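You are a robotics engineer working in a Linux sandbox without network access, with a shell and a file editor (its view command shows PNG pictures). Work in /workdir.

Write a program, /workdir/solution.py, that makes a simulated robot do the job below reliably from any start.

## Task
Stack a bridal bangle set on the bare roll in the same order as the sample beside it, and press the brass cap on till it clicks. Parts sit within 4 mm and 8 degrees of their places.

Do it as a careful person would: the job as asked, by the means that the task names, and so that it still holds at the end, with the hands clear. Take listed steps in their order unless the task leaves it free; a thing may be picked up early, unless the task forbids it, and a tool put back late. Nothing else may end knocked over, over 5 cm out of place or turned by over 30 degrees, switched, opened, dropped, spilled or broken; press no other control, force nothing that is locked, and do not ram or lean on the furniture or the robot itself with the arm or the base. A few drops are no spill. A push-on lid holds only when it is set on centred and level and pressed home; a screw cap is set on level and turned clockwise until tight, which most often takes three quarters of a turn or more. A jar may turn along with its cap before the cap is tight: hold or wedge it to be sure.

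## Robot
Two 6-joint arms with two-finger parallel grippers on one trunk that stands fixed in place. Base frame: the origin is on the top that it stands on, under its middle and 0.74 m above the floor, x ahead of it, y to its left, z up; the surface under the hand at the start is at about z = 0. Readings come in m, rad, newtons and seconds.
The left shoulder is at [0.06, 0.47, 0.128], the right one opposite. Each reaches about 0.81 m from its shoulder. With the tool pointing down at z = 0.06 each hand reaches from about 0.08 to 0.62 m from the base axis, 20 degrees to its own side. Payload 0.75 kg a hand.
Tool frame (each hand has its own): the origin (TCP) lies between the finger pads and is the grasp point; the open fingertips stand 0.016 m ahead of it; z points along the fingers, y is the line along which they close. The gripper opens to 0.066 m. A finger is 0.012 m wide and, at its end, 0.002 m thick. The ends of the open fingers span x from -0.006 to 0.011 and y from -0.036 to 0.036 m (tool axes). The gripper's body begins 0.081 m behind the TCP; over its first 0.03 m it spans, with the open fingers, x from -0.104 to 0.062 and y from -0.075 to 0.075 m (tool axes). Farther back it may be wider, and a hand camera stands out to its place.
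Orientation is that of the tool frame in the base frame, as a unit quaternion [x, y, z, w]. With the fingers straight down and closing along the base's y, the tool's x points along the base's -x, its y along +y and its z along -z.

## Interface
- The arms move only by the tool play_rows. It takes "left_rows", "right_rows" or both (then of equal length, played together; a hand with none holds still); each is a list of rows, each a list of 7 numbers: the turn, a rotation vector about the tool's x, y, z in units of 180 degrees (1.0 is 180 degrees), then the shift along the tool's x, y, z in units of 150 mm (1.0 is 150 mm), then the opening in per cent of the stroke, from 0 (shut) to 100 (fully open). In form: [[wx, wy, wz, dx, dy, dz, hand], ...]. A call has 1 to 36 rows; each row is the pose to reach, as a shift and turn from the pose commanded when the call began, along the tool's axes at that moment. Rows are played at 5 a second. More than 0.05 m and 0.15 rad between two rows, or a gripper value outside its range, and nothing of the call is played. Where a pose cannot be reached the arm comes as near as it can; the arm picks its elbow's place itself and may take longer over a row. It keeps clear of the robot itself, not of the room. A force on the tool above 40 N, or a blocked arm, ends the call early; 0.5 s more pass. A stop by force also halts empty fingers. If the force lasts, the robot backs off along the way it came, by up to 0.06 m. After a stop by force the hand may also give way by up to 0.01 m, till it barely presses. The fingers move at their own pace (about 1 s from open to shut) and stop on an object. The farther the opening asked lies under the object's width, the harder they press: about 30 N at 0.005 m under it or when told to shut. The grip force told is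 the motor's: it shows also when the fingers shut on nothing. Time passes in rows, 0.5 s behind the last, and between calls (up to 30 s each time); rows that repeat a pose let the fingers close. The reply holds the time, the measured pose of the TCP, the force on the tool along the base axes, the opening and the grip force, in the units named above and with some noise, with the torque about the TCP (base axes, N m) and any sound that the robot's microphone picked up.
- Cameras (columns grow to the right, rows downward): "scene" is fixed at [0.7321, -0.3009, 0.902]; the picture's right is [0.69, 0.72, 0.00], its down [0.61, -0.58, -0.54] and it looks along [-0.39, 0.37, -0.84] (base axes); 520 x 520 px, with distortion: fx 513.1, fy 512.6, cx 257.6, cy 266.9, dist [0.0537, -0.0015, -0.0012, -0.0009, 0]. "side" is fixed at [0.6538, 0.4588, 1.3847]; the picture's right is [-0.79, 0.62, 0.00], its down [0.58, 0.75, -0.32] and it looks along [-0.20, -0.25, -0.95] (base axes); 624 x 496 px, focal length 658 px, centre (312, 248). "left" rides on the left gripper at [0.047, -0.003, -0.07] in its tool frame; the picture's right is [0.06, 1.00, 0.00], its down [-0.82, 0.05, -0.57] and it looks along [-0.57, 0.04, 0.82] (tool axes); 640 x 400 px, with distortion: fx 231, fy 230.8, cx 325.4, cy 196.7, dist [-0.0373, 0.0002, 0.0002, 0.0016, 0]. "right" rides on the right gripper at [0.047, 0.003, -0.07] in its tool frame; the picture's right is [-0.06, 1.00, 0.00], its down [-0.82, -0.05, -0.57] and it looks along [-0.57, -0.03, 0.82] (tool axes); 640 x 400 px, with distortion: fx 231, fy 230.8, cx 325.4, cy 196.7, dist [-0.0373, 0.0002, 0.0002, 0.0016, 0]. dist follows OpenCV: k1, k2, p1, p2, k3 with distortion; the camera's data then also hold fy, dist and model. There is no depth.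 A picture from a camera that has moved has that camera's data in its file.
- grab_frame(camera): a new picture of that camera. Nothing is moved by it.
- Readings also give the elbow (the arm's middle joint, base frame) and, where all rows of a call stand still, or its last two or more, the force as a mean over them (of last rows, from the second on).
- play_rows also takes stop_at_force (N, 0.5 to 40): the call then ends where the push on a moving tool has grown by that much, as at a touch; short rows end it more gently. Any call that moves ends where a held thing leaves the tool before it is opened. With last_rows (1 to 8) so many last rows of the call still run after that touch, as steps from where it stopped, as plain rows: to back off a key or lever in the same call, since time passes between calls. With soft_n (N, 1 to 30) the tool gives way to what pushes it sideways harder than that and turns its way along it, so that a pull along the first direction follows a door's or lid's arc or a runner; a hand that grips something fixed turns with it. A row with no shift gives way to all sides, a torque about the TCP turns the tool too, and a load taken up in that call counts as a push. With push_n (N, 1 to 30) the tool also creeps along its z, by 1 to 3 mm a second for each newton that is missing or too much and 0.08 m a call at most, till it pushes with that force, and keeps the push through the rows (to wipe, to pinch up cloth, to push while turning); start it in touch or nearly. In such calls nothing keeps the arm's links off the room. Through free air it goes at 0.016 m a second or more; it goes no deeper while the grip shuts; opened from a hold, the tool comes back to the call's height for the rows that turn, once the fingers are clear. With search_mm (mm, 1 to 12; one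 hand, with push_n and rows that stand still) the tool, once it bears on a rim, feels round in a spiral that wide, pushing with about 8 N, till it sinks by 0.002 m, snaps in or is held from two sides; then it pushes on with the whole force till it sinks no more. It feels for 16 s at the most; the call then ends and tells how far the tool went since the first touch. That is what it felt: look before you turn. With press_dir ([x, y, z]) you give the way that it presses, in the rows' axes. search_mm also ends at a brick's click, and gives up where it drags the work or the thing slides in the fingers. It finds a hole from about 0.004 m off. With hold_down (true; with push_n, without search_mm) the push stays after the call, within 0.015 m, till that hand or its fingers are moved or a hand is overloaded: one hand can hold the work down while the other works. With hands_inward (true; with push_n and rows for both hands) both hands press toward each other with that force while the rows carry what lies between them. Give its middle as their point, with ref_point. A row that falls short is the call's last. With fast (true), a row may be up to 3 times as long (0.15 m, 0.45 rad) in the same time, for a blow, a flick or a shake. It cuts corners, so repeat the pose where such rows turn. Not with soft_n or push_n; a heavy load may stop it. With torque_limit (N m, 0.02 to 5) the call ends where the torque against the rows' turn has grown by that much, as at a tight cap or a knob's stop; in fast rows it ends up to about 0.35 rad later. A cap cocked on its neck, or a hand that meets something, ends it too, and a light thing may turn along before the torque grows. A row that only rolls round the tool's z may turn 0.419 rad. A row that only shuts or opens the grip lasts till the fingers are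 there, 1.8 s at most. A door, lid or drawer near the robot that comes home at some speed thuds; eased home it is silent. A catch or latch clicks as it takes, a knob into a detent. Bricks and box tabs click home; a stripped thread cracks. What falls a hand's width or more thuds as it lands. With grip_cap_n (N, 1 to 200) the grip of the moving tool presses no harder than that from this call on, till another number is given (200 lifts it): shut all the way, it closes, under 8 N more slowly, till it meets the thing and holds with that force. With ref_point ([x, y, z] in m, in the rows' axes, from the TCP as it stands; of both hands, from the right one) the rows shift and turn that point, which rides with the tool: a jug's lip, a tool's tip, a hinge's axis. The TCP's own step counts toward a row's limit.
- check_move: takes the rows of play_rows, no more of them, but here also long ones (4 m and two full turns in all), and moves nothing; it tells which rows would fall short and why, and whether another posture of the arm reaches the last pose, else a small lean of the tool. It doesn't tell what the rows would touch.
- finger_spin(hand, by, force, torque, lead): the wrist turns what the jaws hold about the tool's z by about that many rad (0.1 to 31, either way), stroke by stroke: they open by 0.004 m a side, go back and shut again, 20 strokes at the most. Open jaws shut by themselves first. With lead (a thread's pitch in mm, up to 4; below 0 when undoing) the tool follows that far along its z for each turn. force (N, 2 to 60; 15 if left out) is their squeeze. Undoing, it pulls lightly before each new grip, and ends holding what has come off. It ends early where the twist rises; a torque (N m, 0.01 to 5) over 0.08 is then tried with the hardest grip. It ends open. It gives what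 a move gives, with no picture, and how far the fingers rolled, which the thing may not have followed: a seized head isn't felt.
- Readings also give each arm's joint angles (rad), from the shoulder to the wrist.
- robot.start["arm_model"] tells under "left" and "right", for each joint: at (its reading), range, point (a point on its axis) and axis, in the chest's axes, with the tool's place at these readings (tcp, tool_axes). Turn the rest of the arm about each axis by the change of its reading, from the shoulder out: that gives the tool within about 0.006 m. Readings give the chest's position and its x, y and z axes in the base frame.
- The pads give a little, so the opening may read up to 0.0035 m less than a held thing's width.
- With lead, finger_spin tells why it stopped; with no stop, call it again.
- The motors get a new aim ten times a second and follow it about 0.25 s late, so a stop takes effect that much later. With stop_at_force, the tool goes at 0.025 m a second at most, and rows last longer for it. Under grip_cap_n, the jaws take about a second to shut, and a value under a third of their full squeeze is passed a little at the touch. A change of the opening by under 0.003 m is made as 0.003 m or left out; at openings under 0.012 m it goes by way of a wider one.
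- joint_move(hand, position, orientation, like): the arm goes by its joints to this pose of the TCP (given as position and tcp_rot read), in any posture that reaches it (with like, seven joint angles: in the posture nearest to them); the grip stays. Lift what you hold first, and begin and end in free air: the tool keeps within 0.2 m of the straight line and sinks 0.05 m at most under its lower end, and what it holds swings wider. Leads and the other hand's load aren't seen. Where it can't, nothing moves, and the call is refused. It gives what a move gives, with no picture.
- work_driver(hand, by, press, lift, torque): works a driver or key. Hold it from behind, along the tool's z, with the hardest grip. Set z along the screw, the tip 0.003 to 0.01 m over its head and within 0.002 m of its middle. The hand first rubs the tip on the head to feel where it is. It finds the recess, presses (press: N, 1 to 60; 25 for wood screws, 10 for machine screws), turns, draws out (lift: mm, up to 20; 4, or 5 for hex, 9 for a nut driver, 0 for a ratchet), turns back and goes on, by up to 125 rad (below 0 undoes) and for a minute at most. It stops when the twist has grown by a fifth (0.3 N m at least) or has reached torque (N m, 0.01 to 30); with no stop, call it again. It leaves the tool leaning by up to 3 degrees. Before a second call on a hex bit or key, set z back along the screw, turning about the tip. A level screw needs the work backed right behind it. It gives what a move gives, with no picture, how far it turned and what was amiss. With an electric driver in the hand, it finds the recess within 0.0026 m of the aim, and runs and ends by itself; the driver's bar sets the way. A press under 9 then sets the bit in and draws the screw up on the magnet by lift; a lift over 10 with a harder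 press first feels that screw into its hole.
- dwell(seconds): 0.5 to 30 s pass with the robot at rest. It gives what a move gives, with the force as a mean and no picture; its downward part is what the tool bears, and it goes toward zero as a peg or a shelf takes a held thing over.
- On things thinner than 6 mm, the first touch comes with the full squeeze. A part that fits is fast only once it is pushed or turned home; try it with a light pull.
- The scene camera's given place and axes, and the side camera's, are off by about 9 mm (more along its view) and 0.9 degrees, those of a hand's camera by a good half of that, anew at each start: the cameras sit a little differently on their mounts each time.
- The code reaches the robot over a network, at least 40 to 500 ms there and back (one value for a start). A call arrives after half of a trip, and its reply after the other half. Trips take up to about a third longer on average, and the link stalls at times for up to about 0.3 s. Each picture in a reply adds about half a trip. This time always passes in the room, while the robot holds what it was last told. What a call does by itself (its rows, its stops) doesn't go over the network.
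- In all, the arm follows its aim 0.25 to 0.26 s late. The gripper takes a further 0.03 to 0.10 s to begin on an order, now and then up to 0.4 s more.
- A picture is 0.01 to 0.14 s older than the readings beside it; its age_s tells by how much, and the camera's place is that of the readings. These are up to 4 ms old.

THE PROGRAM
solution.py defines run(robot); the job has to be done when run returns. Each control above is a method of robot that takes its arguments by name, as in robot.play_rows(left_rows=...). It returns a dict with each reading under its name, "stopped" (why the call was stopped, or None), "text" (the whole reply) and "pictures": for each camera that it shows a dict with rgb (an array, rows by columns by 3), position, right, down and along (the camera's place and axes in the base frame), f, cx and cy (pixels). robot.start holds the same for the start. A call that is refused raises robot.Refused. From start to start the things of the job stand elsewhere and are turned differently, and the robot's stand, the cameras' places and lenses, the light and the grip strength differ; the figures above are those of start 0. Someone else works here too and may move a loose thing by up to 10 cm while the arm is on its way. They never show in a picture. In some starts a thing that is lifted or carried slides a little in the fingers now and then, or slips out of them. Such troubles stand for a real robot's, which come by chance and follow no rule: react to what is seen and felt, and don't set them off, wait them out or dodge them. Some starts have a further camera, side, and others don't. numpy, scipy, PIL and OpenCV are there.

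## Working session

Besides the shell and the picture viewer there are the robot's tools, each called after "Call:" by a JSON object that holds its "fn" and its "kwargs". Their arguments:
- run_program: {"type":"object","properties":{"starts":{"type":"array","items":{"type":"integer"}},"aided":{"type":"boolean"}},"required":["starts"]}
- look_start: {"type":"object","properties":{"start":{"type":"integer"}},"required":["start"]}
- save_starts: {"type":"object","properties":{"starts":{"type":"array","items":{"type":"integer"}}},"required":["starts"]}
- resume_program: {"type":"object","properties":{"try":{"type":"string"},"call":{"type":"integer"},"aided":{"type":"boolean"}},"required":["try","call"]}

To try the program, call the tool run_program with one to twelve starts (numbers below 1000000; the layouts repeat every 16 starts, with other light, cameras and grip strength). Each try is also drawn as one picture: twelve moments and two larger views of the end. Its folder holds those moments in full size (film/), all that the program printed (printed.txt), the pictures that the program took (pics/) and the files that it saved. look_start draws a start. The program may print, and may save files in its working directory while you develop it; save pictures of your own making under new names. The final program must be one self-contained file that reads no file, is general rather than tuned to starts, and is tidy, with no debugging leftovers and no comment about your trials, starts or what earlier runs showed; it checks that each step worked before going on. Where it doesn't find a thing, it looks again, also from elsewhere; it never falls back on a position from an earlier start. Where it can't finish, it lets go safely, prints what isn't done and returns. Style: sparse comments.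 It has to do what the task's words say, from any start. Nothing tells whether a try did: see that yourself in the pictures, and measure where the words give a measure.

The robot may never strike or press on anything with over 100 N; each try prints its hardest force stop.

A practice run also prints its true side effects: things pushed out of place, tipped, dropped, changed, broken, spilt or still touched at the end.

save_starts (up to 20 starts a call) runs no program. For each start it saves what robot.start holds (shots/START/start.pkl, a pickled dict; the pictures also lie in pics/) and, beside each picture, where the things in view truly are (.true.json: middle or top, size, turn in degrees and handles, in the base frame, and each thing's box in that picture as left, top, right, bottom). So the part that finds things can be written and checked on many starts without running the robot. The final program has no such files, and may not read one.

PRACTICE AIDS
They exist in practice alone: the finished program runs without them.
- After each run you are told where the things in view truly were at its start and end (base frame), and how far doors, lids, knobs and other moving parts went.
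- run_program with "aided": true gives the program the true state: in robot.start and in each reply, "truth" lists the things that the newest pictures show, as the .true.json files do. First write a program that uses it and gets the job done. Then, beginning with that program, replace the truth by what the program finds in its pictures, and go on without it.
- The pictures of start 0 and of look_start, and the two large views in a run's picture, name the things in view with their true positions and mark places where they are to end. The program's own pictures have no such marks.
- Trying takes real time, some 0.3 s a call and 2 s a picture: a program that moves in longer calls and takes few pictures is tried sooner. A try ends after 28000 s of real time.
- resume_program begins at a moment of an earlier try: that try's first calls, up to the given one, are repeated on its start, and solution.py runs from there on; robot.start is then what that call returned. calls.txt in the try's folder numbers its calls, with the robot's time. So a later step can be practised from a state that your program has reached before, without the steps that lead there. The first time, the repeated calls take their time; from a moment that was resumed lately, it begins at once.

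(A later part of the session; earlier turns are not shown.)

```bash
cd /workdir && cat mk.sh && ls -la . src runs && cat src/a_geom.py src/b_vision.py
```

```text
#!/bin/bash
cd /workdir
case $1 in
 exp) cat src/[a-e]_*.py src/x_exp.py src/z_dev.py > solution.py;;
 dev) cat src/[a-f]_*.py src/z_dev.py > solution.py;;
 final) cat src/[a-f]_*.py | grep -v '# DEV$' > solution.py;;
esac
cat src/[a-f]_*.py > sol.py; python3 -c "import solution"
.:
total 664
drwxr-xr-x  8 agent agent   4096 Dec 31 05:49 .
drwxr-xr-x 22 root  root    4096 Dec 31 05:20 ..
-rw-r--r--  1 agent agent    919 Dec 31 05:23 crop.py
-rw-r--r--  1 agent agent    773 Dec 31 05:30 data.py
-rw-r--r--  1 agent agent    651 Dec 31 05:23 dump.py
-rw-r--r--  1 agent agent  23188 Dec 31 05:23 dump.txt
-rw-r--r--  1 agent agent   1804 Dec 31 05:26 explib.py
-rwxr-xr-x  1 agent agent    281 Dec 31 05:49 mk.sh
drwxr-xr-x  2 agent agent   4096 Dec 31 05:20 pics
-rw-r--r--  1 agent agent  40001 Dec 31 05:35 pose.pkl
drwxr-xr-x  9 agent agent   4096 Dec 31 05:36 runs
-rw-r--r--  1 agent agent    604 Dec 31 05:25 sheet.py
drwxr-xr-x 38 agent agent   4096 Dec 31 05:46 shots
-rw-r--r--  1 agent agent  41277 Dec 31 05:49 sol.py
-rw-r--r--  1 agent agent  44800 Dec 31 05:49 solution.py
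drwxr-xr-x  2 agent agent   4096 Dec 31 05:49 src
drwxr-xr-x  3 agent agent   4096 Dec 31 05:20 start0
-rw-r--r--  1 agent agent 402330 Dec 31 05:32 t1.pkl
-rw-r--r--  1 agent agent    983 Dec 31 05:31 t1.py
-rw-r--r--  1 agent agent   1989 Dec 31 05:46 t10.py
-rw-r--r--  1 agent agent    493 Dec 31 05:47 t11.py
-rw-r--r--  1 agent agent    582 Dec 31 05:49 t12.py
-rw-r--r--  1 agent agent   1675 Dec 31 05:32 t2.py
-rw-r--r--  1 agent agent   2258 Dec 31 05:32 t3.py
-rw-r--r--  1 agent agent   2921 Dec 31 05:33 t4.py
-rw-r--r--  1 agent agent   1534 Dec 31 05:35 t5.py
-rw-r--r--  1 agent agent    976 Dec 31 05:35 t6.py
-rw-r--r--  1 agent agent   2489 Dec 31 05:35 t7.py
-rw-r--r--  1 agent agent   1691 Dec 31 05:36 t8.py
-rw-r--r--  1 agent agent   1145 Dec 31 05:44 t9.py
drwxr-xr-x  2 agent agent   4096 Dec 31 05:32 v
-rw-r--r--  1 agent agent   6085 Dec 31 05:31 vis0.py
-rw-r--r--  1 agent agent   3980 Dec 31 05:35 vis1.py

runs:
total 36
drwxr-xr-x 9 agent agent 4096 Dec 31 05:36 .
drwxr-xr-x 8 agent agent 4096 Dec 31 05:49 ..
drwxr-xr-x 4 agent agent 4096 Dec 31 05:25 002_start0
drwxr-xr-x 4 agent agent 4096 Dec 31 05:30 003_start0
drwxr-xr-x 4 agent agent 4096 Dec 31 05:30 003_start2
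drwxr-xr-x 4 agent agent 4096 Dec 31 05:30 003_start5
drwxr-xr-x 4 agent agent 4096 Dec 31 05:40 004_start1
drwxr-xr-x 4 agent agent 4096 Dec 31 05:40 004_start3
drwxr-xr-x 4 agent agent 4096 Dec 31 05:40 004_start4

src:
total 64
drwxr-xr-x 2 agent agent  4096 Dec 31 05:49 .
drwxr-xr-x 8 agent agent  4096 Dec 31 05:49 ..
-rw-r--r-- 1 agent agent  3082 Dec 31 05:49 a_geom.py
-rw-r--r-- 1 agent agent 18710 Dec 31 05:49 b_vision.py
-rw-r--r-- 1 agent agent  9784 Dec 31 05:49 c_arm.py
-rw-r--r-- 1 agent agent  9701 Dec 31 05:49 d_job.py
-rw-r--r-- 1 agent agent   538 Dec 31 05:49 x_exp.py
-rw-r--r-- 1 agent agent  2985 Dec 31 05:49 z_dev.py
"""Stack bangles on the bare roll in the sample's order and press the brass cap on.

Everything is found with the hand cameras. Each camera is located against its own
fingers, and the arms' errors are solved from repeated sightings of the loose parts.
"""
from collections import Counter, namedtuple
from functools import partial
from itertools import product

import cv2
import numpy as np
from numpy.linalg import inv, norm
from scipy import ndimage
from scipy.optimize import least_squares
from scipy.spatial.transform import Rotation as Rot

UP = np.array([0.0, 0.0, 1.0])

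# Sizes of the parts, in metres.
BOARD_TOP = 0.009
FOOT_TOP, FOOT_RADIUS = 0.023, 0.048
ROLL_TOP, ROLL_RADIUS = 0.1375, 0.026
PEG = 0.0085
BORE, RIM = 0.02695, 0.02975
CAP_RADIUS, KNOB = 0.0284, 0.0145
HEIGHT = {"gold": 0.012, "white": 0.010, "black": 0.010, "red": 0.008, "green": 0.008,
          "pink": 0.008, "blue": 0.008, "cap": 0.009}

# (radius, height) profiles: foot, column and peg from the roll's top; the cap from its disc's middle.
FOOT = [(FOOT_RADIUS, BOARD_TOP - ROLL_TOP), (FOOT_RADIUS, FOOT_TOP - ROLL_TOP - 0.0015),
        (FOOT_RADIUS - 0.0015, FOOT_TOP - ROLL_TOP)]
ROLL_HEAD = [(ROLL_RADIUS, -0.006), (0.0217, 0.0)]
ROLL_PEG = [(0.0048, 0.0), (0.0048, PEG - 0.0018), (0.0033, PEG - 0.0003)]
CAP_DISC = [(CAP_RADIUS, -0.0045), (CAP_RADIUS, 0.0045)]
CAP_KNOB = [(0.008, 0.0045), (0.008, 0.0045 + KNOB)]


class Trouble(Exception):
    """A step did not work out."""


def unit(v):
    return v / norm(v, axis=-1, keepdims=True)


def frame(rotation, position):
    rotation = np.asarray(rotation)
    pose = np.zeros(rotation.shape[:-2] + (4, 4))
    pose[..., :3, :3], pose[..., :3, 3], pose[..., 3, 3] = rotation, position, 1
    return pose


def twist(shift_and_turn):
    return frame(Rot.from_rotvec(shift_and_turn[3:]).as_matrix(), shift_and_turn[:3])


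def shifted(pose, shift):
    return frame(pose[:3, :3], pose[:3, 3] + shift)


def apply(pose, points):
    return points @ pose[:3, :3].T + pose[:3, 3]


def turn_between(a, b):
    return Rot.from_matrix(a[:3, :3].T @ b[:3, :3]).as_rotvec()


def swing(a, b):
    """The shortest rotation that takes unit vector a to unit vector b."""
    axis = np.cross(a, b)
    return Rot.from_rotvec(axis * np.arctan2(norm(axis), a @ b) / max(norm(axis), 1e-12)).as_matrix()


def heading(angle):
    return np.stack([np.cos(angle), np.sin(angle), np.zeros_like(angle)], -1)


def bearing(v):
    return np.arctan2(v[..., 1], v[..., 0])


def apart(a, b):
    return norm((a - b)[..., :2], axis=-1)


def across(axis):
    a = unit(np.cross([0.0, 1.0, 0.0] if abs(axis[1]) < 0.9 else UP, axis))
    return a, np.cross(axis, a)


def circle(centre, axis, radius, height=0.0, n=72):
    a, b = across(axis)
    angle = np.arange(n) * 2 * np.pi / n
    return centre + axis * height + radius * (np.outer(np.cos(angle), a) + np.outer(np.sin(angle), b))


def pointing(yaw, lean):
    """Tool axes with the fingers down, their tips leaning by `lean` toward `yaw`."""
    return Rot.from_euler("ZY", [yaw, np.pi - lean]).as_matrix()


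# ---------------------------------------------------------------- vision

# Brightness, red-green and yellow-blue.
OPPONENT = np.array([[1 / 3, 1 / 3, 1 / 3], [1.6, -1.6, 0], [0.8, 0.8, -1.6]], np.float32).T

# Log colours relative to the board's cloth: mean and spread.
COLOURS = {
    "red": ((-0.35, 0.90, 0.58), (0.30, 0.28, 0.17)),
    "green": ((-0.45, -0.80, 0.26), (0.30, 0.22, 0.14)),
    "gold": ((-0.20, 0.05, 1.15), (0.35, 0.13, 0.28)),
    "white": ((0.10, -0.19, 0.25), (0.20, 0.09, 0.11)),
    "black": ((-0.75, -0.12, 0.14), (0.24, 0.11, 0.13)),
    "pink": ((-0.05, 0.45, 0.13), (0.25, 0.15, 0.09)),
    "blue": ((-0.30, -0.22, -0.60), (0.30, 0.12, 0.22)),
}
BEIGE = ((-0.10, -0.08, 0.62), (0.28, 0.08, 0.11))

# The three edges that outline a fingertip, in tool axes, y counted from the pad.
FINGER_EDGES = np.array([[(0.0152, 0.01295, -0.0100), (0.0098, 0.00227, 0.0157)],
                         [(0.0098, 0.0, 0.0157), (0.0001, 0.0, 0.0157)],
                         [(0.0001, 0.0, 0.0157), (-0.0127, 0.00356, -0.0200)]])

Fit = namedtuple("Fit", "centre axis quality seen")


def colour_cost(colour, model):
    mean, spread = model
    return (((colour - np.array(mean)) / spread) ** 2).sum(-1)


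def camera_pose(picture):
    axes = np.array([picture["right"], picture["down"], picture["along"]], float).T
    return frame(Rot.from_matrix(axes).as_matrix(), picture["position"])


def finger_edges(opening, sign):
    return (FINGER_EDGES + [0, opening / 2, 0]) * [1, sign, 1]


class View:
    """A picture with its camera's pose and a mask of what is hidden in it."""

    def __init__(self, picture, pose):
        rgb = np.asarray(picture["rgb"], np.float32)
        self.pose = pose
        self.focal = np.array([picture["f"], picture.get("fy", picture["f"])])
        self.middle = np.array([picture["cx"], picture["cy"]]) - 0.5
        self.distortion = np.array(picture.get("dist", np.zeros(5)), float)
        self.linear = cv2.GaussianBlur(rgb @ OPPONENT / 130, (0, 0), 0.6)
        self.colour = cv2.GaussianBlur(np.log(rgb + 20) @ OPPONENT, (0, 0), 0.6)
        self.hidden = np.zeros(rgb.shape[:2], np.uint8)

    @property
    def eye(self):
        return self.pose[:3, 3]

    def project(self, points):
        local = (points - self.eye) @ self.pose[:3, :3]
        flat = local[..., :2] / np.maximum(local[..., 2:], 1e-3)
        flat /= np.maximum(norm(flat, axis=-1, keepdims=True) / 2.6, 1)
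        x, y = flat[..., 0], flat[..., 1]
        k1, k2, p1, p2, k3 = self.distortion
        r2 = x * x + y * y
        gain = 1 + r2 * (k1 + r2 * (k2 + r2 * k3))
        return np.stack([x * gain + 2 * p1 * x * y + p2 * (r2 + 2 * x * x),
                         y * gain + p1 * (r2 + 2 * y * y) + 2 * p2 * x * y], -1) * self.focal + self.middle

    @staticmethod
    def sample(image, pixels, outside=0):
        grid = np.asarray(pixels, np.float32)
        values = cv2.remap(image, grid.reshape(-1, grid.shape[-2], 2), None, cv2.INTER_LINEAR,
                           borderMode=cv2.BORDER_CONSTANT, borderValue=outside)
        return values.reshape(grid.shape[:-1] + image.shape[2:])

    def sees(self, pixels):
        return self.sample(self.hidden, pixels, 255) == 0

    def colours_at(self, points):
        pixels = self.project(points)
        return np.where(self.sees(pixels)[..., None], self.sample(self.colour, pixels), np.nan)

    def hide(self, points):
        cv2.fillConvexPoly(self.hidden, cv2.convexHull(np.round(self.project(points)).astype(np.int32)), 255)

    def hide_fingers(self, tool, opening):
        rows, columns = self.hidden.shape
        for sign, border in ((-1, -200), (1, columns + 200)):
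            edge = self.project(apply(tool, finger_edges(opening, sign).reshape(-1, 3)))
            root = edge[-1] + (edge[-1] - edge[-2]) * 4
            shape = np.round([(border, edge[0, 1] - 15), *edge, root, (border, rows)]).astype(np.int32)
            cv2.fillPoly(self.hidden, [shape], 255)
            cv2.polylines(self.hidden, [shape], True, 255, 5)

    def balance(self, cloth=None):
        """Make the colours relative to the board's cloth, and return the cloth's own."""
        pixels = self.colour[::3, ::3][self.hidden[::3, ::3] == 0]
        pixels = pixels[pixels[:, 0] > np.median(pixels[:, 0]) - 0.5]
        if cloth is None:
            purple = pixels[np.argsort(pixels[:, 1] - pixels[:, 2])]
            cloth = np.median(purple[int(0.8 * len(purple)):int(0.9 * len(purple))], 0)
        for _ in range(3):
            near = norm(pixels[:, 1:] - cloth[1:], axis=1) < 0.1
            if near.mean() > 0.05:
                cloth = np.median(pixels[near], 0)
        self.colour -= cloth
        return cloth


def outward(pixels):
    along = np.roll(pixels, -1, 0) - np.roll(pixels, 1, 0) + 1e-9
    normals = unit(np.stack([along[:, 1], -along[:, 0]], 1))
    return normals * np.sign(((pixels - pixels.mean(0)) * normals).sum())


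def silhouette(view, centre, axis, profile):
    """Points along the outline of a convex turned body, and their normals in the picture."""
    points = np.vstack([circle(centre, axis, r, z) for r, z in profile])
    pixels = view.project(points)
    loop = cv2.convexHull(pixels.astype(np.float32), returnPoints=False).ravel()
    loop = np.r_[loop, loop[0]]
    run = np.r_[0, np.cumsum(norm(np.diff(pixels[loop], axis=0), axis=1))]
    even = np.linspace(0, run[-1], int(np.clip(run[-1] / 2, 12, 120)), endpoint=False)
    points = np.stack([np.interp(even, run, points[loop, k]) for k in range(3)], 1)
    return points, outward(view.project(points))


def turned_outline(profiles, view, centre, axis):
    """The visible outlines of bodies that stand on one another."""
    curves, covered = [], np.zeros_like(view.hidden)
    for profile in profiles[::-1]:
        points, normals = silhouette(view, centre, axis, profile)
        pixels = view.project(points)
        free = view.sample(covered, pixels) == 0
        curves.append((points[free], normals[free]))
        shape = [np.round(pixels).astype(np.int32)]
        cv2.fillPoly(covered, shape, 255)
        cv2.polylines(covered, shape, True, 255, 3)
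    return curves


def part_outline(kind, view, centre, axis):
    if kind == "cap":
        return turned_outline([CAP_DISC, CAP_KNOB], view, centre, axis)[1:]
    half = HEIGHT[kind] / 2
    pieces = [silhouette(view, centre, axis, [(RIM - 0.00055, -half), (RIM, -half / 2),
                                              (RIM, half / 2), (RIM - 0.00055, half)])]
    for z in (half, -half):
        points = circle(centre, axis, BORE, z)
        rays = points - view.eye
        through = points - rays * (2 * z / (rays @ axis))[:, None]
        free = norm(through - centre + axis * z, axis=1) < BORE
        pieces.append((points[free], -outward(view.project(points))[free]))
    return [tuple(map(np.vstack, zip(*pieces)))]


def stand_outline(stack_top, capped=False):
    floor, top = FOOT_TOP - ROLL_TOP, stack_top - ROLL_TOP
    profiles = [FOOT]
    if capped:
        return partial(turned_outline, [FOOT, [(RIM, floor), (RIM, 0), (CAP_RADIUS, HEIGHT["cap"])]])
    if top > floor + 0.001:
        profiles.append([(RIM, floor), (RIM, top)])
    head = [(ROLL_RADIUS, top)] + ROLL_HEAD if top < ROLL_HEAD[0][1] else [(0.0235, -0.0025), ROLL_HEAD[1]]
    return partial(turned_outline, profiles + [head, ROLL_PEG])


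def find_edges(view, points, normals, reach):
    """For each visible outline point, the offset to the likeliest edge, and a weight."""
    pixels = view.project(points)
    inner = pixels - normals * (0.0016 * view.focal[0] / norm(points - view.eye, axis=1))[:, None]
    seen = view.sees(pixels + 3 * normals) & view.sees(inner) if len(points) else np.zeros(0, bool)
    if seen.sum() < 5:
        return points[:0], normals[:0], np.zeros(0), np.zeros(0)
    points, pixels, normals, inner = points[seen], pixels[seen], normals[seen], inner[seen]
    steps = np.arange(-np.ceil(reach) - 2, np.ceil(reach) + 2.1, 0.5)
    lines = pixels[:, None] + normals[:, None] * steps[:, None]
    colours = view.sample(view.colour, lines).reshape(-1, 3)

    def likeness(where):
        known = view.sample(view.colour, where)
        distance = (colours ** 2).sum(1)[:, None] + (known ** 2).sum(1) - 2 * colours @ known.T
        return (1 / (1 + distance / 0.01) ** 2).mean(1).reshape(lines.shape[:2])

    inside = likeness(inner)
    inside /= inside + likeness(np.vstack([pixels + normals * (reach / 2 + 1), pixels + normals * (reach + 2)]))
    linear = view.sample(view.linear, lines)
    slope, score = np.zeros((2, *inside.shape))
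    slope[:, 1:-1] = norm(linear[:, 2:] - linear[:, :-2], axis=-1)
    score[:, 3:-3] = np.sqrt(slope[:, 3:-3]) * np.maximum(inside[:, :-6] - inside[:, 6:] + 0.1, 0)
    score[:, 1:-1] *= (slope[:, 1:-1] >= slope[:, 2:]) & (slope[:, 1:-1] >= slope[:, :-2])
    score *= np.exp(-0.5 * (steps / reach) ** 2) * (slope > 0.02) * view.sees(lines)
    i, k = np.arange(len(points)), np.clip(score.argmax(1), 1, len(steps) - 2)
    found = score[i, k] > 0.02
    curvature = np.minimum(slope[i, k - 1] - 2 * slope[i, k] + slope[i, k + 1], -1e-6)
    offsets = steps[k] + found * 0.25 * (slope[i, k - 1] - slope[i, k + 1]) / curvature
    return points, normals, offsets, found * np.minimum(score[i, k] / 0.15, 1)


def edge_step(view, curves, pivot, turns, spread, prior, reach):
    """The shift and turn that lay the curves on the picture's edges, and which points agree."""
    points, normals, offsets, weights = map(np.concatenate, zip(*[find_edges(view, *c, reach) for c in curves]))
    if len(points) < 20:
        return np.zeros(len(prior)), np.zeros(1, bool)
    pixels = view.project(points)
    moves = [*np.eye(3), *[np.cross(axis, points - pivot) for axis in turns]]
    slopes = np.stack([((view.project(points + m * 1e-5) - pixels) * normals).sum(1) / 1e-5 for m in moves], 1)
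    step, firmness = np.zeros(len(prior)), 1 / np.square(spread)
    for tolerance in (2 * reach, reach, max(reach / 2, 1.2), max(reach / 4, 1.2), max(reach / 4, 1.2)):
        w = weights / (1 + ((offsets - slopes @ step) / tolerance) ** 2) ** 2
        step = np.linalg.solve(slopes.T @ (slopes * w[:, None]) + np.diag(firmness),
                               slopes.T @ (w * offsets) + firmness * prior)
    return step, (weights > 0) & (abs(offsets - slopes @ step) < 1.1)


def fit(view, outline, centre, axis=UP, reach=5.0, tilt=0.1, rise=0.02):
    """Fit a turned body's outline; `tilt` and `rise` say how freely it may tip and change height."""
    centre0, axis0 = centre, axis
    for span in (reach, reach * 0.7, max(reach * 0.4, 2.5), 2.0):
        a, b = across(axis)
        back = np.cross(axis, axis0)
        curves = outline(view, centre, axis)
        step, agree = edge_step(view, curves, centre, (a, b), (0.02, 0.02, rise, tilt, tilt),
                                np.r_[centre0 - centre, back @ a, back @ b], span)
        centre, axis = centre + step[:3], Rot.from_rotvec(a * step[3] + b * step[4]).apply(axis)
    return Fit(centre, axis, agree.mean(), len(agree) / max(sum(len(c[0]) for c in curves), 1))


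def locate_camera(shots, mount):
    """The camera's true pose on the tool, from pictures of the fingers at known openings."""
    along = np.linspace(0.15, 0.85, 12)[:, None]
    found = []
    for picture, opening in shots:
        view = View(picture, mount)
        edges = np.array([[a + (b - a) * along for a, b in finger_edges(opening, s)] for s in (-1, 1)])

        def normals():
            d = unit(np.gradient(view.project(edges), axis=2))
            return (np.stack([d[..., 1], -d[..., 0]], -1) * np.array([1, -1])[:, None, None, None]).reshape(-1, 2)

        points = edges.reshape(-1, 3)
        sideways, deep = np.arange(-0.012, 0.0121, 0.001), np.arange(-0.024, 0.0241, 0.002)
        shifts = np.array(list(product(sideways, sideways, deep))) @ mount[:3, :3].T
        pixels = view.project(points - shifts[:, None])
        light, dark = (view.sample(view.colour[..., 0].copy(), pixels + s * normals()) for s in (3, -3))
        view.pose = shifted(mount, shifts[np.clip(light - dark, -0.2, 0.6).mean(1).argmax()])
        for reach in (5, 3, 2, 2):
            step, agree = edge_step(view, [(points, normals())], np.zeros(3), np.eye(3),
                                    [0.01] * 3 + [0.004] * 3, np.zeros(6), reach)
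            view.pose = inv(twist(step)) @ view.pose
        if agree.mean() > 0.8:
            found.append(view.pose)
    if not found:
        return None
    mean = np.mean(found, 0)
    return frame(Rot.from_matrix(mean[:3, :3]).as_matrix(), mean[:3, 3])


class TopView:
    """A view laid flat on a level plane."""

    def __init__(self, view, middle, half, height, step):
        ticks = np.arange(-half, half, step)
        self.grid = np.stack([*np.meshgrid(middle[0] + ticks, middle[1] + ticks, indexing="ij"),
                              np.full((len(ticks),) * 2, height)], -1)
        self.step, self.pad = step, int(0.07 / step)
        colours = view.colours_at(self.grid).transpose(2, 0, 1)
        self.colours = np.pad(colours, ((0, 0), (self.pad,) * 2, (self.pad,) * 2), constant_values=np.nan)

    def around(self, radius, angle):
        i, j = self.pad + np.round(radius * heading(angle)[:2] / self.step).astype(int)
        return self.colours[:, i:i + len(self.grid), j:j + len(self.grid)]

    def peaks(self, score, least):
        score = ndimage.gaussian_filter(score, 0.7)
        tops = (score == ndimage.maximum_filter(score, int(0.04 / self.step))) & (score > least)
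        return self.grid[tops][np.argsort(-score[tops])]


def bangle_kind(view, centre, axis):
    colours = view.colours_at(np.vstack([circle(centre, axis, (BORE + RIM) / 2, z) for z in (-0.001, 0.002)]))
    colours = colours[~np.isnan(colours[:, 0])]
    if len(colours) < 30:
        return None
    colour = np.median(colours, 0)
    # Polished gold may glare white on most of its top.
    if colour[0] > -0.3 and abs(colour[1] + 0.05) < 0.25 and np.mean(colours[:, 2] > 0.72) > 0.15:
        return "gold"
    kind = min(COLOURS, key=lambda k: colour_cost(colour, COLOURS[k]))
    return kind if colour_cost(colour, COLOURS[kind]) < 16 else None


def brassy(colour):
    bright, red, yellow = colour
    return (abs(red + 0.05) < 0.4) & ((yellow > 0.85) | ((bright > 0.25) & (yellow > 0.05)))


def find_parts(view, scales=(1.0,)):
    """The loose bangles and the cap in a view, as (kind, fit)."""
    height = view.eye[2] - BOARD_TOP
    top = TopView(view, view.eye, min(0.1 + 1.1 * height, 0.3), BOARD_TOP + 0.005, 0.0015)
    angles = np.arange(24) * np.pi / 12
    guesses = []
    for scale in scales:
        ridge = disc = 0
        for angle in angles:
            inner, wall, outer = (top.around(r * scale, angle) for r in (0.018, 0.028, 0.038))
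            contrast = ((wall - inner) * (wall - outer)).sum(0)
            ridge += np.nan_to_num(np.sqrt(np.clip(contrast / 0.04, 0, 1)), nan=0.35) / len(angles)
            disc += np.nan_to_num(brassy(inner) * np.minimum(norm(inner - outer, axis=0) / 0.35, 1), nan=0.35) / len(angles)
        for is_cap, score in ((False, ridge), (True, disc)):
            guesses += [(is_cap, view.eye + (p - view.eye) / scale) for p in top.peaks(score, 0.62)[:14]]
    found = []
    for is_cap, guess in guesses:
        if any(norm(np.cross(guess - view.eye, unit(f.centre - view.eye))) < 0.02 for _, f in found):
            continue
        kind = "cap" if is_cap else bangle_kind(view, guess, UP) or "white"
        reach = max(4.0, 0.005 * view.focal[0] / norm(guess - view.eye))
        result = fit(view, partial(part_outline, kind), guess, reach=reach)
        if is_cap:
            face = view.colours_at(circle(result.centre, result.axis, 0.018, 0.004))
            kind = kind if brassy(face.T).mean() > 0.6 else None
        else:
            kind = bangle_kind(view, result.centre, result.axis)
        if kind and result.quality > 0.4:
            result = fit(view, partial(part_outline, kind), result.centre, result.axis, reach=3.0)
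            if result.quality > 0.7 and result.seen > 0.7 and abs(result.centre[2] - guess[2]) < 0.008 + 0.08 * height:
                found.append((kind, result))
    return found


def find_stands(views, middle, half):
    """Places of the dark round feet that carry a column, the clearest first."""
    votes = count = 0
    for view in views:
        top = TopView(view, middle, half, (BOARD_TOP + FOOT_TOP) / 2, 0.003)
        toward = view.eye - top.grid
        near = apart(view.eye, top.grid) < 1.2 * view.eye[2]
        for angle in np.arange(24) * np.pi / 12:
            foot, around = top.around(0.040, angle), top.around(0.060, angle)
            usable = near & (np.cos(bearing(toward) - angle) > -0.2) & ~np.isnan(foot[0] + around[0])
            grey = (foot[0] < -0.1) & (np.hypot(foot[1] + 0.19, foot[2] - 0.2) < 0.2)
            votes += usable & grey & (norm(around - foot, axis=0) > 0.25) & (np.hypot(around[1], around[2]) < 0.14)
            count += usable
    places = top.peaks(votes / (count + 4.0), 0.4)
    return [np.r_[p[:2], ROLL_TOP] for i, p in enumerate(places) if all(apart(p, q) > 0.08 for q in places[:i])]


def wall_colours(view, top, axis):
    """The colours up a stand's near side, one for each millimetre above its foot."""
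    heights = np.arange(FOOT_TOP, ROLL_TOP, 0.001) + 0.0005 - ROLL_TOP
    fan = RIM * heading(bearing(view.eye - top) + np.linspace(-0.5, 0.5, 25))
    colours = view.colours_at(top + heights[:, None, None] * axis + fan)
    return np.ma.median(np.ma.masked_invalid(colours), axis=1).filled(np.nan)


def read_stack(colours, capped):
    """The likeliest run of bangles for a wall's colours, from the foot up, and its misfit."""
    size = len(colours)

    def running(model):
        return np.r_[0, np.cumsum(np.nan_to_num(np.minimum(colour_cost(colours, model), 14), nan=7))]

    costs = {kind: running(model) for kind, model in COLOURS.items()}
    bare = np.arange(size + 1) * 6.0 if capped else running(BEIGE)
    best = {z: (6.0 * abs(z), []) for z in range(-3, 4)}
    for z in range(-3, size):
        if z not in best:
            continue
        for kind, slack in product(COLOURS, (-1, 0, 1)):
            end = z + round(HEIGHT[kind] * 1000) + slack
            cost = best[z][0] + costs[kind][min(end, size)] - costs[kind][max(z, 0)] + 10 * abs(slack) + 4
            if end <= size + 2 and cost < best.get(end, (np.inf,))[0]:
                best[end] = cost, best[z][1] + [kind]
    cost, order = min((cost + bare[-1] - bare[np.clip(z, 0, size)], order) for z, (cost, order) in best.items())
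    return order, cost / size
```

```bash
cd /workdir && cat src/c_arm.py src/d_job.py
```

```text
# ---------------------------------------------------------------- arms

HAND_TO_TOOL = Rot.from_euler("y", np.pi / 2)
STROKE = 0.066

# Likely size of an arm's errors: joint zeros, flex under load, the arm's base, the hand on the wrist.
ERROR_SPREAD = np.r_[0.012, 0.012, 0.012, 0.03, 0.03, 0.05, 0, 0.001, 0.002, 0, 0.008, 0,
                     0.005, 0.005, 0.004, 0.008, 0.008, 0, [0.0008] * 3, [0.007] * 3]

# How far each joint trails its aim (rad): by its load, by friction, and by friction under load.
SAG = np.array([0, 3.2, 2.0, 0, 4.0, 0]) * 1e-3
FRICTION = np.array([3.0, 6.5, 7.3, 3.0, 4.0, 3.0]) * 1e-3
LOADED_FRICTION = np.array([0, 1.7, 0, 0, 0, 0]) * 1e-3

# Balls (x, y, z, radius) that enclose the open hand, in tool axes.
HAND_BALLS = np.array(
    [(x, s * y, z, r) for s in (-1, 1) for x, y, z, r in
     [(0.005, 0.034, 0.011, 0.006), (0.003, 0.037, -0.004, 0.012), (0.004, 0.049, -0.038, 0.024),
      (0.004, 0.052, -0.068, 0.024), (0.012, 0.058, -0.096, 0.018), (-0.014, 0.058, -0.096, 0.018),
      (0.015, 0.02, -0.098, 0.018), (-0.018, 0.02, -0.098, 0.018)]]
    + [(-0.082, 0, -0.108, 0.031), (-0.045, 0, -0.11, 0.025), (0.049, 0, -0.082, 0.018),
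       (0, 0, -0.135, 0.04), (0, 0, -0.17, 0.036), (0, 0, -0.2, 0.04)])


class Arm:
    """One arm, moved in true poses: its learnt errors and its joints' lag are made up for."""

    def __init__(self, robot, side):
        self.robot, self.side = robot, side
        model = robot.start["arm_model"][side]
        shoulder, elbow, wrist = np.array(model["point"])[[1, 3, 5]]
        self.shoulder = shoulder + robot.start["chest position"]
        self.links = norm(elbow - shoulder), norm(wrist - elbow), norm(model["tcp"] - wrist)
        self.outside = np.sign(self.shoulder[1])
        self.errors = np.zeros(len(ERROR_SPREAD))
        self.lag_trim = np.zeros((2, 6))
        self.grip = 100.0
        self.cloth = None
        self.note(robot.start)
        self.aim = self.reading
        self.told_mount = inv(self.reading) @ camera_pose(self.picture())
        self.mount = self.told_mount

    def note(self, reply):
        self.reply = reply
        self.reading = frame(Rot.from_quat(reply[self.side + "_tcp_rot"]).as_matrix(), reply[self.side + "_position"])
        self.opening = reply[self.side + "_opening"]

    @property
    def pose(self):
        return self.true_pose(self.angles(self.reading))

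    def wrist(self, pose):
        return pose[..., :3, 3] - pose[..., :3, 2] * self.links[2]

    def angles(self, pose):
        upper, fore, _ = self.links
        line = self.wrist(pose) - self.shoulder
        span = norm(line, axis=-1)
        first, second = (np.arccos(np.clip((a * a + span * span - b * b) / (2 * a * span), -1, 1))
                         for a, b in ((upper, fore), (fore, upper)))
        waist, rise = bearing(line), np.arcsin(line[..., 2] / span)
        forearm = Rot.from_euler("ZY", np.stack([waist, second - rise], -1))
        wrist = (forearm.inv() * Rot.from_matrix(pose[..., :3, :3]) * HAND_TO_TOOL.inv()).as_euler("XYX")
        return np.concatenate([np.stack([waist, -rise - first, first + second], -1), wrist], -1)

    def elbow(self, q):
        return self.shoulder + Rot.from_euler("ZY", q[..., :2]).apply([self.links[0], 0, 0])

    def forward(self, q):
        forearm = Rot.from_euler("ZY", np.stack([q[..., 0], q[..., 1] + q[..., 2]], -1))
        tool = forearm * Rot.from_euler("XYX", q[..., 3:]) * HAND_TO_TOOL
        return frame(tool.as_matrix(),
                     self.elbow(q) + forearm.apply([self.links[1], 0, 0]) + tool.apply([0, 0, self.links[2]]))

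    @staticmethod
    def load(q):
        """Roughly the torque (N m) that each joint needs against gravity."""
        slope = q[..., 1] + q[..., 2]
        load = np.zeros(q.shape)
        load[..., 4] = -0.13 - 0.66 * (np.cos(slope) * np.cos(q[..., 4])
                                       - np.sin(slope) * np.sin(q[..., 4]) * np.cos(q[..., 3]))
        load[..., 2] = load[..., 4] - 3.53 * np.cos(slope)
        load[..., 1] = load[..., 2] - 6.2 * np.cos(q[..., 1])
        return load

    def true_pose(self, q, errors=None):
        e = (self.errors if errors is None else errors) * ERROR_SPREAD
        base = twist(e[12:18])
        base[:3, 3] += self.shoulder - base[:3, :3] @ self.shoulder
        return base @ self.forward(q + e[:6] + e[6:12] * self.load(q)) @ twist(e[18:])

    def angles_for(self, pose):
        """The joint readings at which the tool truly has this pose."""
        reading = pose
        for _ in range(4):
            q = self.angles(reading)
            reading = self.forward(q) @ inv(self.true_pose(q)) @ pose
        return self.angles(reading)

    def lag(self, q, way):
        load = self.load(q)
        trim = self.lag_trim[0] * (1 - way) / 2 + self.lag_trim[1] * (1 + way) / 2
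        return SAG * load + way * (FRICTION + LOADED_FRICTION * abs(load)) + trim

    @staticmethod
    def freedom(q):
        """How far (rad) the joints are from the nearest end of their comfortable range."""
        low, high = np.array([-2.0, -2.6, 0.36, -1.5, 0.3, -2.5]), np.array([2.0, -0.1, 2.5, 1.5, 2.1, 2.5])
        return np.minimum(q - low, high - q).min(-1)

    def clearance(self, poses, obstacles):
        """For each pose, the gap between the hand or forearm and upright cylinders (x, y, radius, top)."""
        hand = HAND_BALLS[:, :3] @ poses[:, :3, :3].transpose(0, 2, 1) + poses[:, None, :3, 3]
        wrist, elbow = self.wrist(poses)[:, None], self.elbow(self.angles(poses))[:, None]
        balls = np.concatenate([hand, wrist + (elbow - wrist) * np.linspace(0.15, 1, 7)[:, None]], 1)[:, :, None]
        radii = np.r_[HAND_BALLS[:, 3], [0.04] * 7][:, None]
        side, above = apart(balls[..., :2], obstacles[:, :2]) - obstacles[:, 2], balls[..., 2] - obstacles[:, 3]
        gaps = np.hypot(np.maximum(side, 0), np.maximum(above, 0)) + np.minimum(np.maximum(side, above), 0)
        return (gaps - radii).min((1, 2))

    def line(self, start, end, step=0.025):
        """Poses from start to end, with the wrist on a straight line, slowing toward the end."""
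        turn = turn_between(start, end)
        length = max(norm(end[:3, 3] - start[:3, 3]), 0.27 * norm(turn), 1e-6)
        left, pace = [0.0], 0.003
        while left[-1] < length:
            left.append(left[-1] + min(pace, step))
            pace *= 2
        share = 1 - np.array(left[::-1])[:, None] / left[-1]
        rotations = start[:3, :3] @ Rot.from_rotvec(share * turn).as_matrix()
        wrists = self.wrist(start) + share * (self.wrist(end) - self.wrist(start))
        return frame(rotations, wrists + rotations[:, :, 2] * self.links[2])

    def anchor(self):
        """Give the motors a known aim at which the arm stays where it is."""
        q = self.angles(self.reading)
        aim = self.forward(q + self.lag(q, np.zeros(6)))
        try:
            self.note(self.robot.joint_move(hand=self.side, position=aim[:3, 3].tolist(),
                                            orientation=Rot.from_matrix(aim[:3, :3]).as_quat().tolist(),
                                            like=list(self.reply[self.side + "_joint angles"])))
            self.aim = aim
        except self.robot.Refused:
            self.aim = self.reading

    def play(self, aims, **options):
        rows, last = [], self.aim
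        for aim in aims:
            turn, shift = turn_between(last, aim), (aim[:3, 3] - last[:3, 3]) @ last[:3, :3]
            parts = int(max(norm(shift) / 0.045, norm(turn) / 0.135)) + 1
            rows += [last @ twist(np.r_[shift, turn] * (i + 1) / parts) for i in range(parts)]
            last = aim
        while rows:
            count = min(len(rows), 36)
            count = next((i for i in range(count) if norm(turn_between(self.aim, rows[i])) > 2.0), count)
            batch, rows = rows[:count], rows[count:]
            table = [np.r_[turn_between(self.aim, row) / np.pi, (inv(self.aim) @ row)[:3, 3] / 0.15, self.grip].tolist()
                     for row in batch]
            self.note(self.robot.play_rows(**{self.side + "_rows": table}, **options))
            self.aim = batch[-1]
            stopped = self.reply["stopped"]
            if stopped:
                self.anchor()
                raise Trouble(f"the {self.side} arm stopped: {stopped}")

    def move(self, *poses, step=0.025):
        start = self.pose
        legs = [self.line(a, b, step)[1:] for a, b in zip((start, *poses), poses)]
        before = self.angles(self.reading)
        path = np.vstack([before, self.angles_for(np.concatenate(legs))])
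        change = np.diff(path, axis=0)
        way = np.sign(np.vstack([change[:1], change])) * np.clip(np.ptp(path, axis=0) / 0.001, 0, 1)
        aims = self.forward(path + self.lag(path, way))
        self.play([*aims, aims[-1]])
        after = self.angles(self.reading)
        error = path[-1] - after
        for j in np.flatnonzero((abs(way[-1]) == 1) & (abs(error) < 0.012)):
            trim = self.lag_trim[int(way[-1, j] > 0)]
            trim[j] = np.clip(trim[j] + 0.35 * error[j], -0.02, 0.02)

    def set_grip(self, percent, **options):
        self.grip = float(percent)
        self.play([self.aim] * 3, **options)

    def picture(self):
        return self.robot.grab_frame(camera=self.side)["pictures"][self.side]

    def look(self):
        picture = self.picture()
        angles = self.angles(camera_pose(picture) @ inv(self.told_mount))
        tool = self.true_pose(angles)
        view = View(picture, tool @ self.mount)
        view.arm, view.angles = self, angles
        view.hide_fingers(tool, self.opening)
        cloth = view.balance(self.cloth)
        if self.cloth is None:
            self.cloth = cloth
        return view


# ---------------------------------------------------------------- the job

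SAFE_HEIGHT = 0.22
MAST = (0.0, 0.0, 0.05, 1.0)

# Viewpoints over an arm's half of the bench: x, y toward its own side, turn outward from the arm's line, lean.
VIEWPOINTS = [(0.30, 0.22, 0.2, 0.0), (0.24, 0.12, 1.0, -0.1), (0.30, 0.04, 0.1, 0.1), (0.42, 0.08, 0.8, 0.0),
              (0.38, 0.20, -0.8, 0.0), (0.46, 0.26, 0.4, -0.2), (0.47, 0.40, -1.3, 0.1), (0.42, 0.44, 0.1, -0.25),
              (0.28, 0.34, 0.5, 0.35)]


class Part:
    """A loose bangle or the cap, where it lies."""

    def __init__(self, centre):
        self.centre, self.axis = centre, UP
        self.votes = Counter()

    @property
    def kind(self):
        return self.votes.most_common(1)[0][0]


class Job:
    def __init__(self, robot):
        self.robot = robot
        self.arms = [Arm(robot, side) for side in ("left", "right")]
        self.parts, self.sightings = [], []
        self.roll = self.sample = None
        self.order, self.stacked = [], []

    # ---- moving about

    def obstacles(self, skip=()):
        found = [MAST] + [(*arm.shoulder[:2], 0.1, 0.1) for arm in self.arms]
        if self.sample is not None:
            found += [(*self.sample[:2], 0.034, 0.165), (*self.sample[:2], 0.072, 0.045)]
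        if self.roll is not None and "roll" not in skip:
            found += [(*self.roll[:2], 0.033, ROLL_TOP + PEG), (*self.roll[:2], FOOT_RADIUS, FOOT_TOP)]
        found += [(*part.centre[:2], RIM, part.centre[2] + (0.018 if part.kind == "cap" else 0.008))
                  for part in self.parts if part not in skip]
        return np.array(found)

    @staticmethod
    def raised(arm, pose, height):
        """The pose lifted to a height, leaning outward and drawn in as far as the reach demands."""
        pose = shifted(pose, UP * max(height - pose[2, 3], 0))
        out = heading(bearing(pose[:3, 3] - arm.shoulder))
        for _ in range(30):
            q = arm.angles_for(pose)
            if q[2] > 0.42 and q[4] < 2.05:
                break
            pose = frame(Rot.from_rotvec(np.cross(out, UP) * 0.03).as_matrix() @ pose[:3, :3], pose[:3, 3] - out * 0.003)
        return pose

    def fly(self, arm, goal, skip=()):
        """Go to a pose, straight if that is clear, else over the top of things."""
        for other in self.arms:
            if other is not arm:
                self.park(other)
        self.travel(arm, goal, skip)

    def travel(self, arm, goal, skip=()):
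        start, obstacles = arm.pose, self.obstacles(skip)
        needed = min(0.025, arm.clearance(np.array([start, goal]), obstacles).min() - 0.002)
        routes = [[goal]]
        for height in (0.1, SAFE_HEIGHT):
            up, over = self.raised(arm, start, height), self.raised(arm, goal, height)
            routes += [[over, goal], [up, goal], [up, over, goal]]

        def gap(route):
            poses = np.concatenate([arm.line(a, b, 0.012) for a, b in zip([start] + route, route)])
            return min(arm.clearance(poses, obstacles).min(), needed) + min(arm.freedom(arm.angles_for(poses)).min() + 0.15, 0)

        arm.move(*max(routes, key=gap))

    def park(self, arm):
        rest = frame(pointing(0, 0), arm.shoulder + [0.28, 0, 0.13])
        if norm(arm.pose[:3, 3] - rest[:3, 3]) > 0.04:
            self.travel(arm, rest)

    # ---- finding things

    def viewpoint(self, arm, x, y, turn, lean):
        place = np.array([x, y * arm.outside, SAFE_HEIGHT + 0.015])
        return self.raised(arm, frame(pointing(bearing(place - arm.shoulder) + turn * arm.outside, lean), place), 0)

    def locate_fingers(self, arm):
        for viewpoint in VIEWPOINTS[::-1]:
            self.fly(arm, self.viewpoint(arm, *viewpoint))
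            shots = []
            for percent in (80, 100):
                arm.set_grip(percent)
                shots.append((arm.picture(), arm.opening))
            mount = locate_camera(shots, arm.told_mount)
            if mount is not None:
                arm.mount = mount
                return
        raise Trouble(f"the {arm.side} camera does not show its fingers")

    def register(self, view, found, tolerance):
        """Enter what a view shows; a part that is not where it was counts as a new one."""
        seen = []
        for kind, result in found:
            ray = result.centre - view.eye
            place = view.eye + ray * (BOARD_TOP + HEIGHT[kind] / 2 - view.eye[2]) / ray[2]
            if any(stand is not None and apart(place, stand) < 0.04 for stand in (self.roll, self.sample)):
                continue
            part = min(self.parts, key=lambda p: apart(p.centre, place), default=None)
            if part is None or norm(np.cross(part.centre - view.eye, unit(ray))) > tolerance:
                if self.order:
                    self.parts = [p for p in self.parts if apart(p.centre, place) > 0.04]
                part = Part(place)
                self.parts.append(part)
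            part.votes[kind] += 1
            self.sightings.append((view.arm, view.angles, part, apply(inv(view.pose), result.centre)))
            seen.append((part, result))
        return seen

    def calibrate(self):
        """Solve for the arms' errors and the parts' places together."""
        if not self.sightings:
            return
        parts = list(dict.fromkeys(s[2] for s in self.sightings))
        centres = np.array([p.centre for p in parts])
        heights = np.array([BOARD_TOP + HEIGHT[p.kind] / 2 for p in parts])
        size, groups = len(ERROR_SPREAD), []
        for i, arm in enumerate(self.arms):
            rows = [(q, parts.index(part), local) for who, q, part, local in self.sightings if who is arm]
            if rows:
                groups.append((arm, slice(i * size, (i + 1) * size), *map(np.array, zip(*rows))))

        def soft(r):
            return r / (1 + (r / 2) ** 2) ** 0.3

        def misfit(x):
            places = centres + x[2 * size:].reshape(-1, 3) * 0.005
            out = [x[:2 * size], soft((places[:, 2] - heights) / 0.0007)]
            for arm, own, q, index, local in groups:
                cameras = arm.true_pose(q, x[own]) @ arm.mount
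                expected = np.einsum("ni,nij->nj", places[index] - cameras[:, :3, 3], cameras[:, :3, :3])
                distance = norm(local, axis=1)
                out.append(soft((unit(expected) - unit(local)) / (0.0012 + 0.0003 / distance[:, None])).ravel())
                out.append(soft((norm(expected, axis=1) - distance) / (0.0005 + 0.06 * distance ** 2)))
            return np.concatenate(out)

        x = np.concatenate([arm.errors for arm in self.arms] + [np.zeros(centres.size)])
        x = least_squares(misfit, x, method="lm", max_nfev=8 * len(x), ftol=1e-4).x
        for arm, own, *_ in groups:
            arm.errors = x[own]
        for part, centre in zip(parts, centres + x[2 * size:].reshape(-1, 3) * 0.005):
            part.centre = centre

    def survey(self, shift=(0.0, 0.0)):
        views = []
        for arm in self.arms:
            for x, y, turn, lean in VIEWPOINTS:
                self.fly(arm, self.viewpoint(arm, x + shift[0], y + shift[1], turn, lean))
                views.append(arm.look())
                rough = sum(s[0] is arm for s in self.sightings) < 15
                self.register(views[-1], find_parts(views[-1], (1.0, 0.92, 1.08)), 0.04 if rough else 0.02)
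                self.calibrate()
        for view in views:
            view.pose = view.arm.true_pose(view.angles) @ view.arm.mount
        return views

    def locate_stands(self, views):
        """Tell the bare roll from the sample by the colours of their sides."""
        for top in find_stands(views, np.mean([p.centre for p in self.parts], 0), 0.45)[:4]:
            walls = [wall_colours(v, top, UP) for v in views if 0.08 < apart(v.eye, top) < 0.35]
            walls = np.vstack(walls + [np.zeros((1, 3))])
            walls = walls[~np.isnan(walls[:, 0])]
            bare = colour_cost(walls, BEIGE) < 9
            banded = ~bare & (norm(walls[:, 1:], axis=1) > 0.5)
            if self.roll is None and bare.mean() > 0.6:
                self.roll = top
            elif self.sample is None and banded.mean() > 0.25:
                self.sample = top

    def side_views(self, top, arms):
        """Clear poses from which a hand sees a stand's side between its fingers, the easiest first."""
        options = []
        for arm, yaw in product(arms, np.arange(24) * np.pi / 12):
            pose = frame(pointing(yaw, 0.5), np.r_[top[:2], 0.135] - 0.095 * heading(yaw))
            q = arm.angles_for(pose)
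            if arm.freedom(q) > 0 and arm.clearance(pose[None], self.obstacles())[0] > 0.02:
                options.append((abs(q[3]) + abs(q[5]) - min(arm.freedom(q), 0.4) * 3, yaw, arm, pose))
        chosen = []
        for _, yaw, arm, pose in sorted(options, key=lambda o: o[0]):
            if all(np.cos(yaw - other) < 0.9 for other in chosen):
                chosen.append(yaw)
                yield arm, pose

    def read_sample(self):
        readings = []
        for arm, pose in self.side_views(self.sample, self.arms):
            self.fly(arm, pose)
            view = arm.look()
            result = fit(view, stand_outline(ROLL_TOP, capped=True), self.sample, reach=8.0, tilt=0.0005, rise=0.0002)
            order, misfit = read_stack(wall_colours(view, result.centre, result.axis), capped=True)
            print("sample", arm.side, result, order, misfit)  # DEV
            if misfit < 6:
                if order in readings:
                    return order
                readings.append(order)
        raise Trouble("the sample's order could not be read")
```

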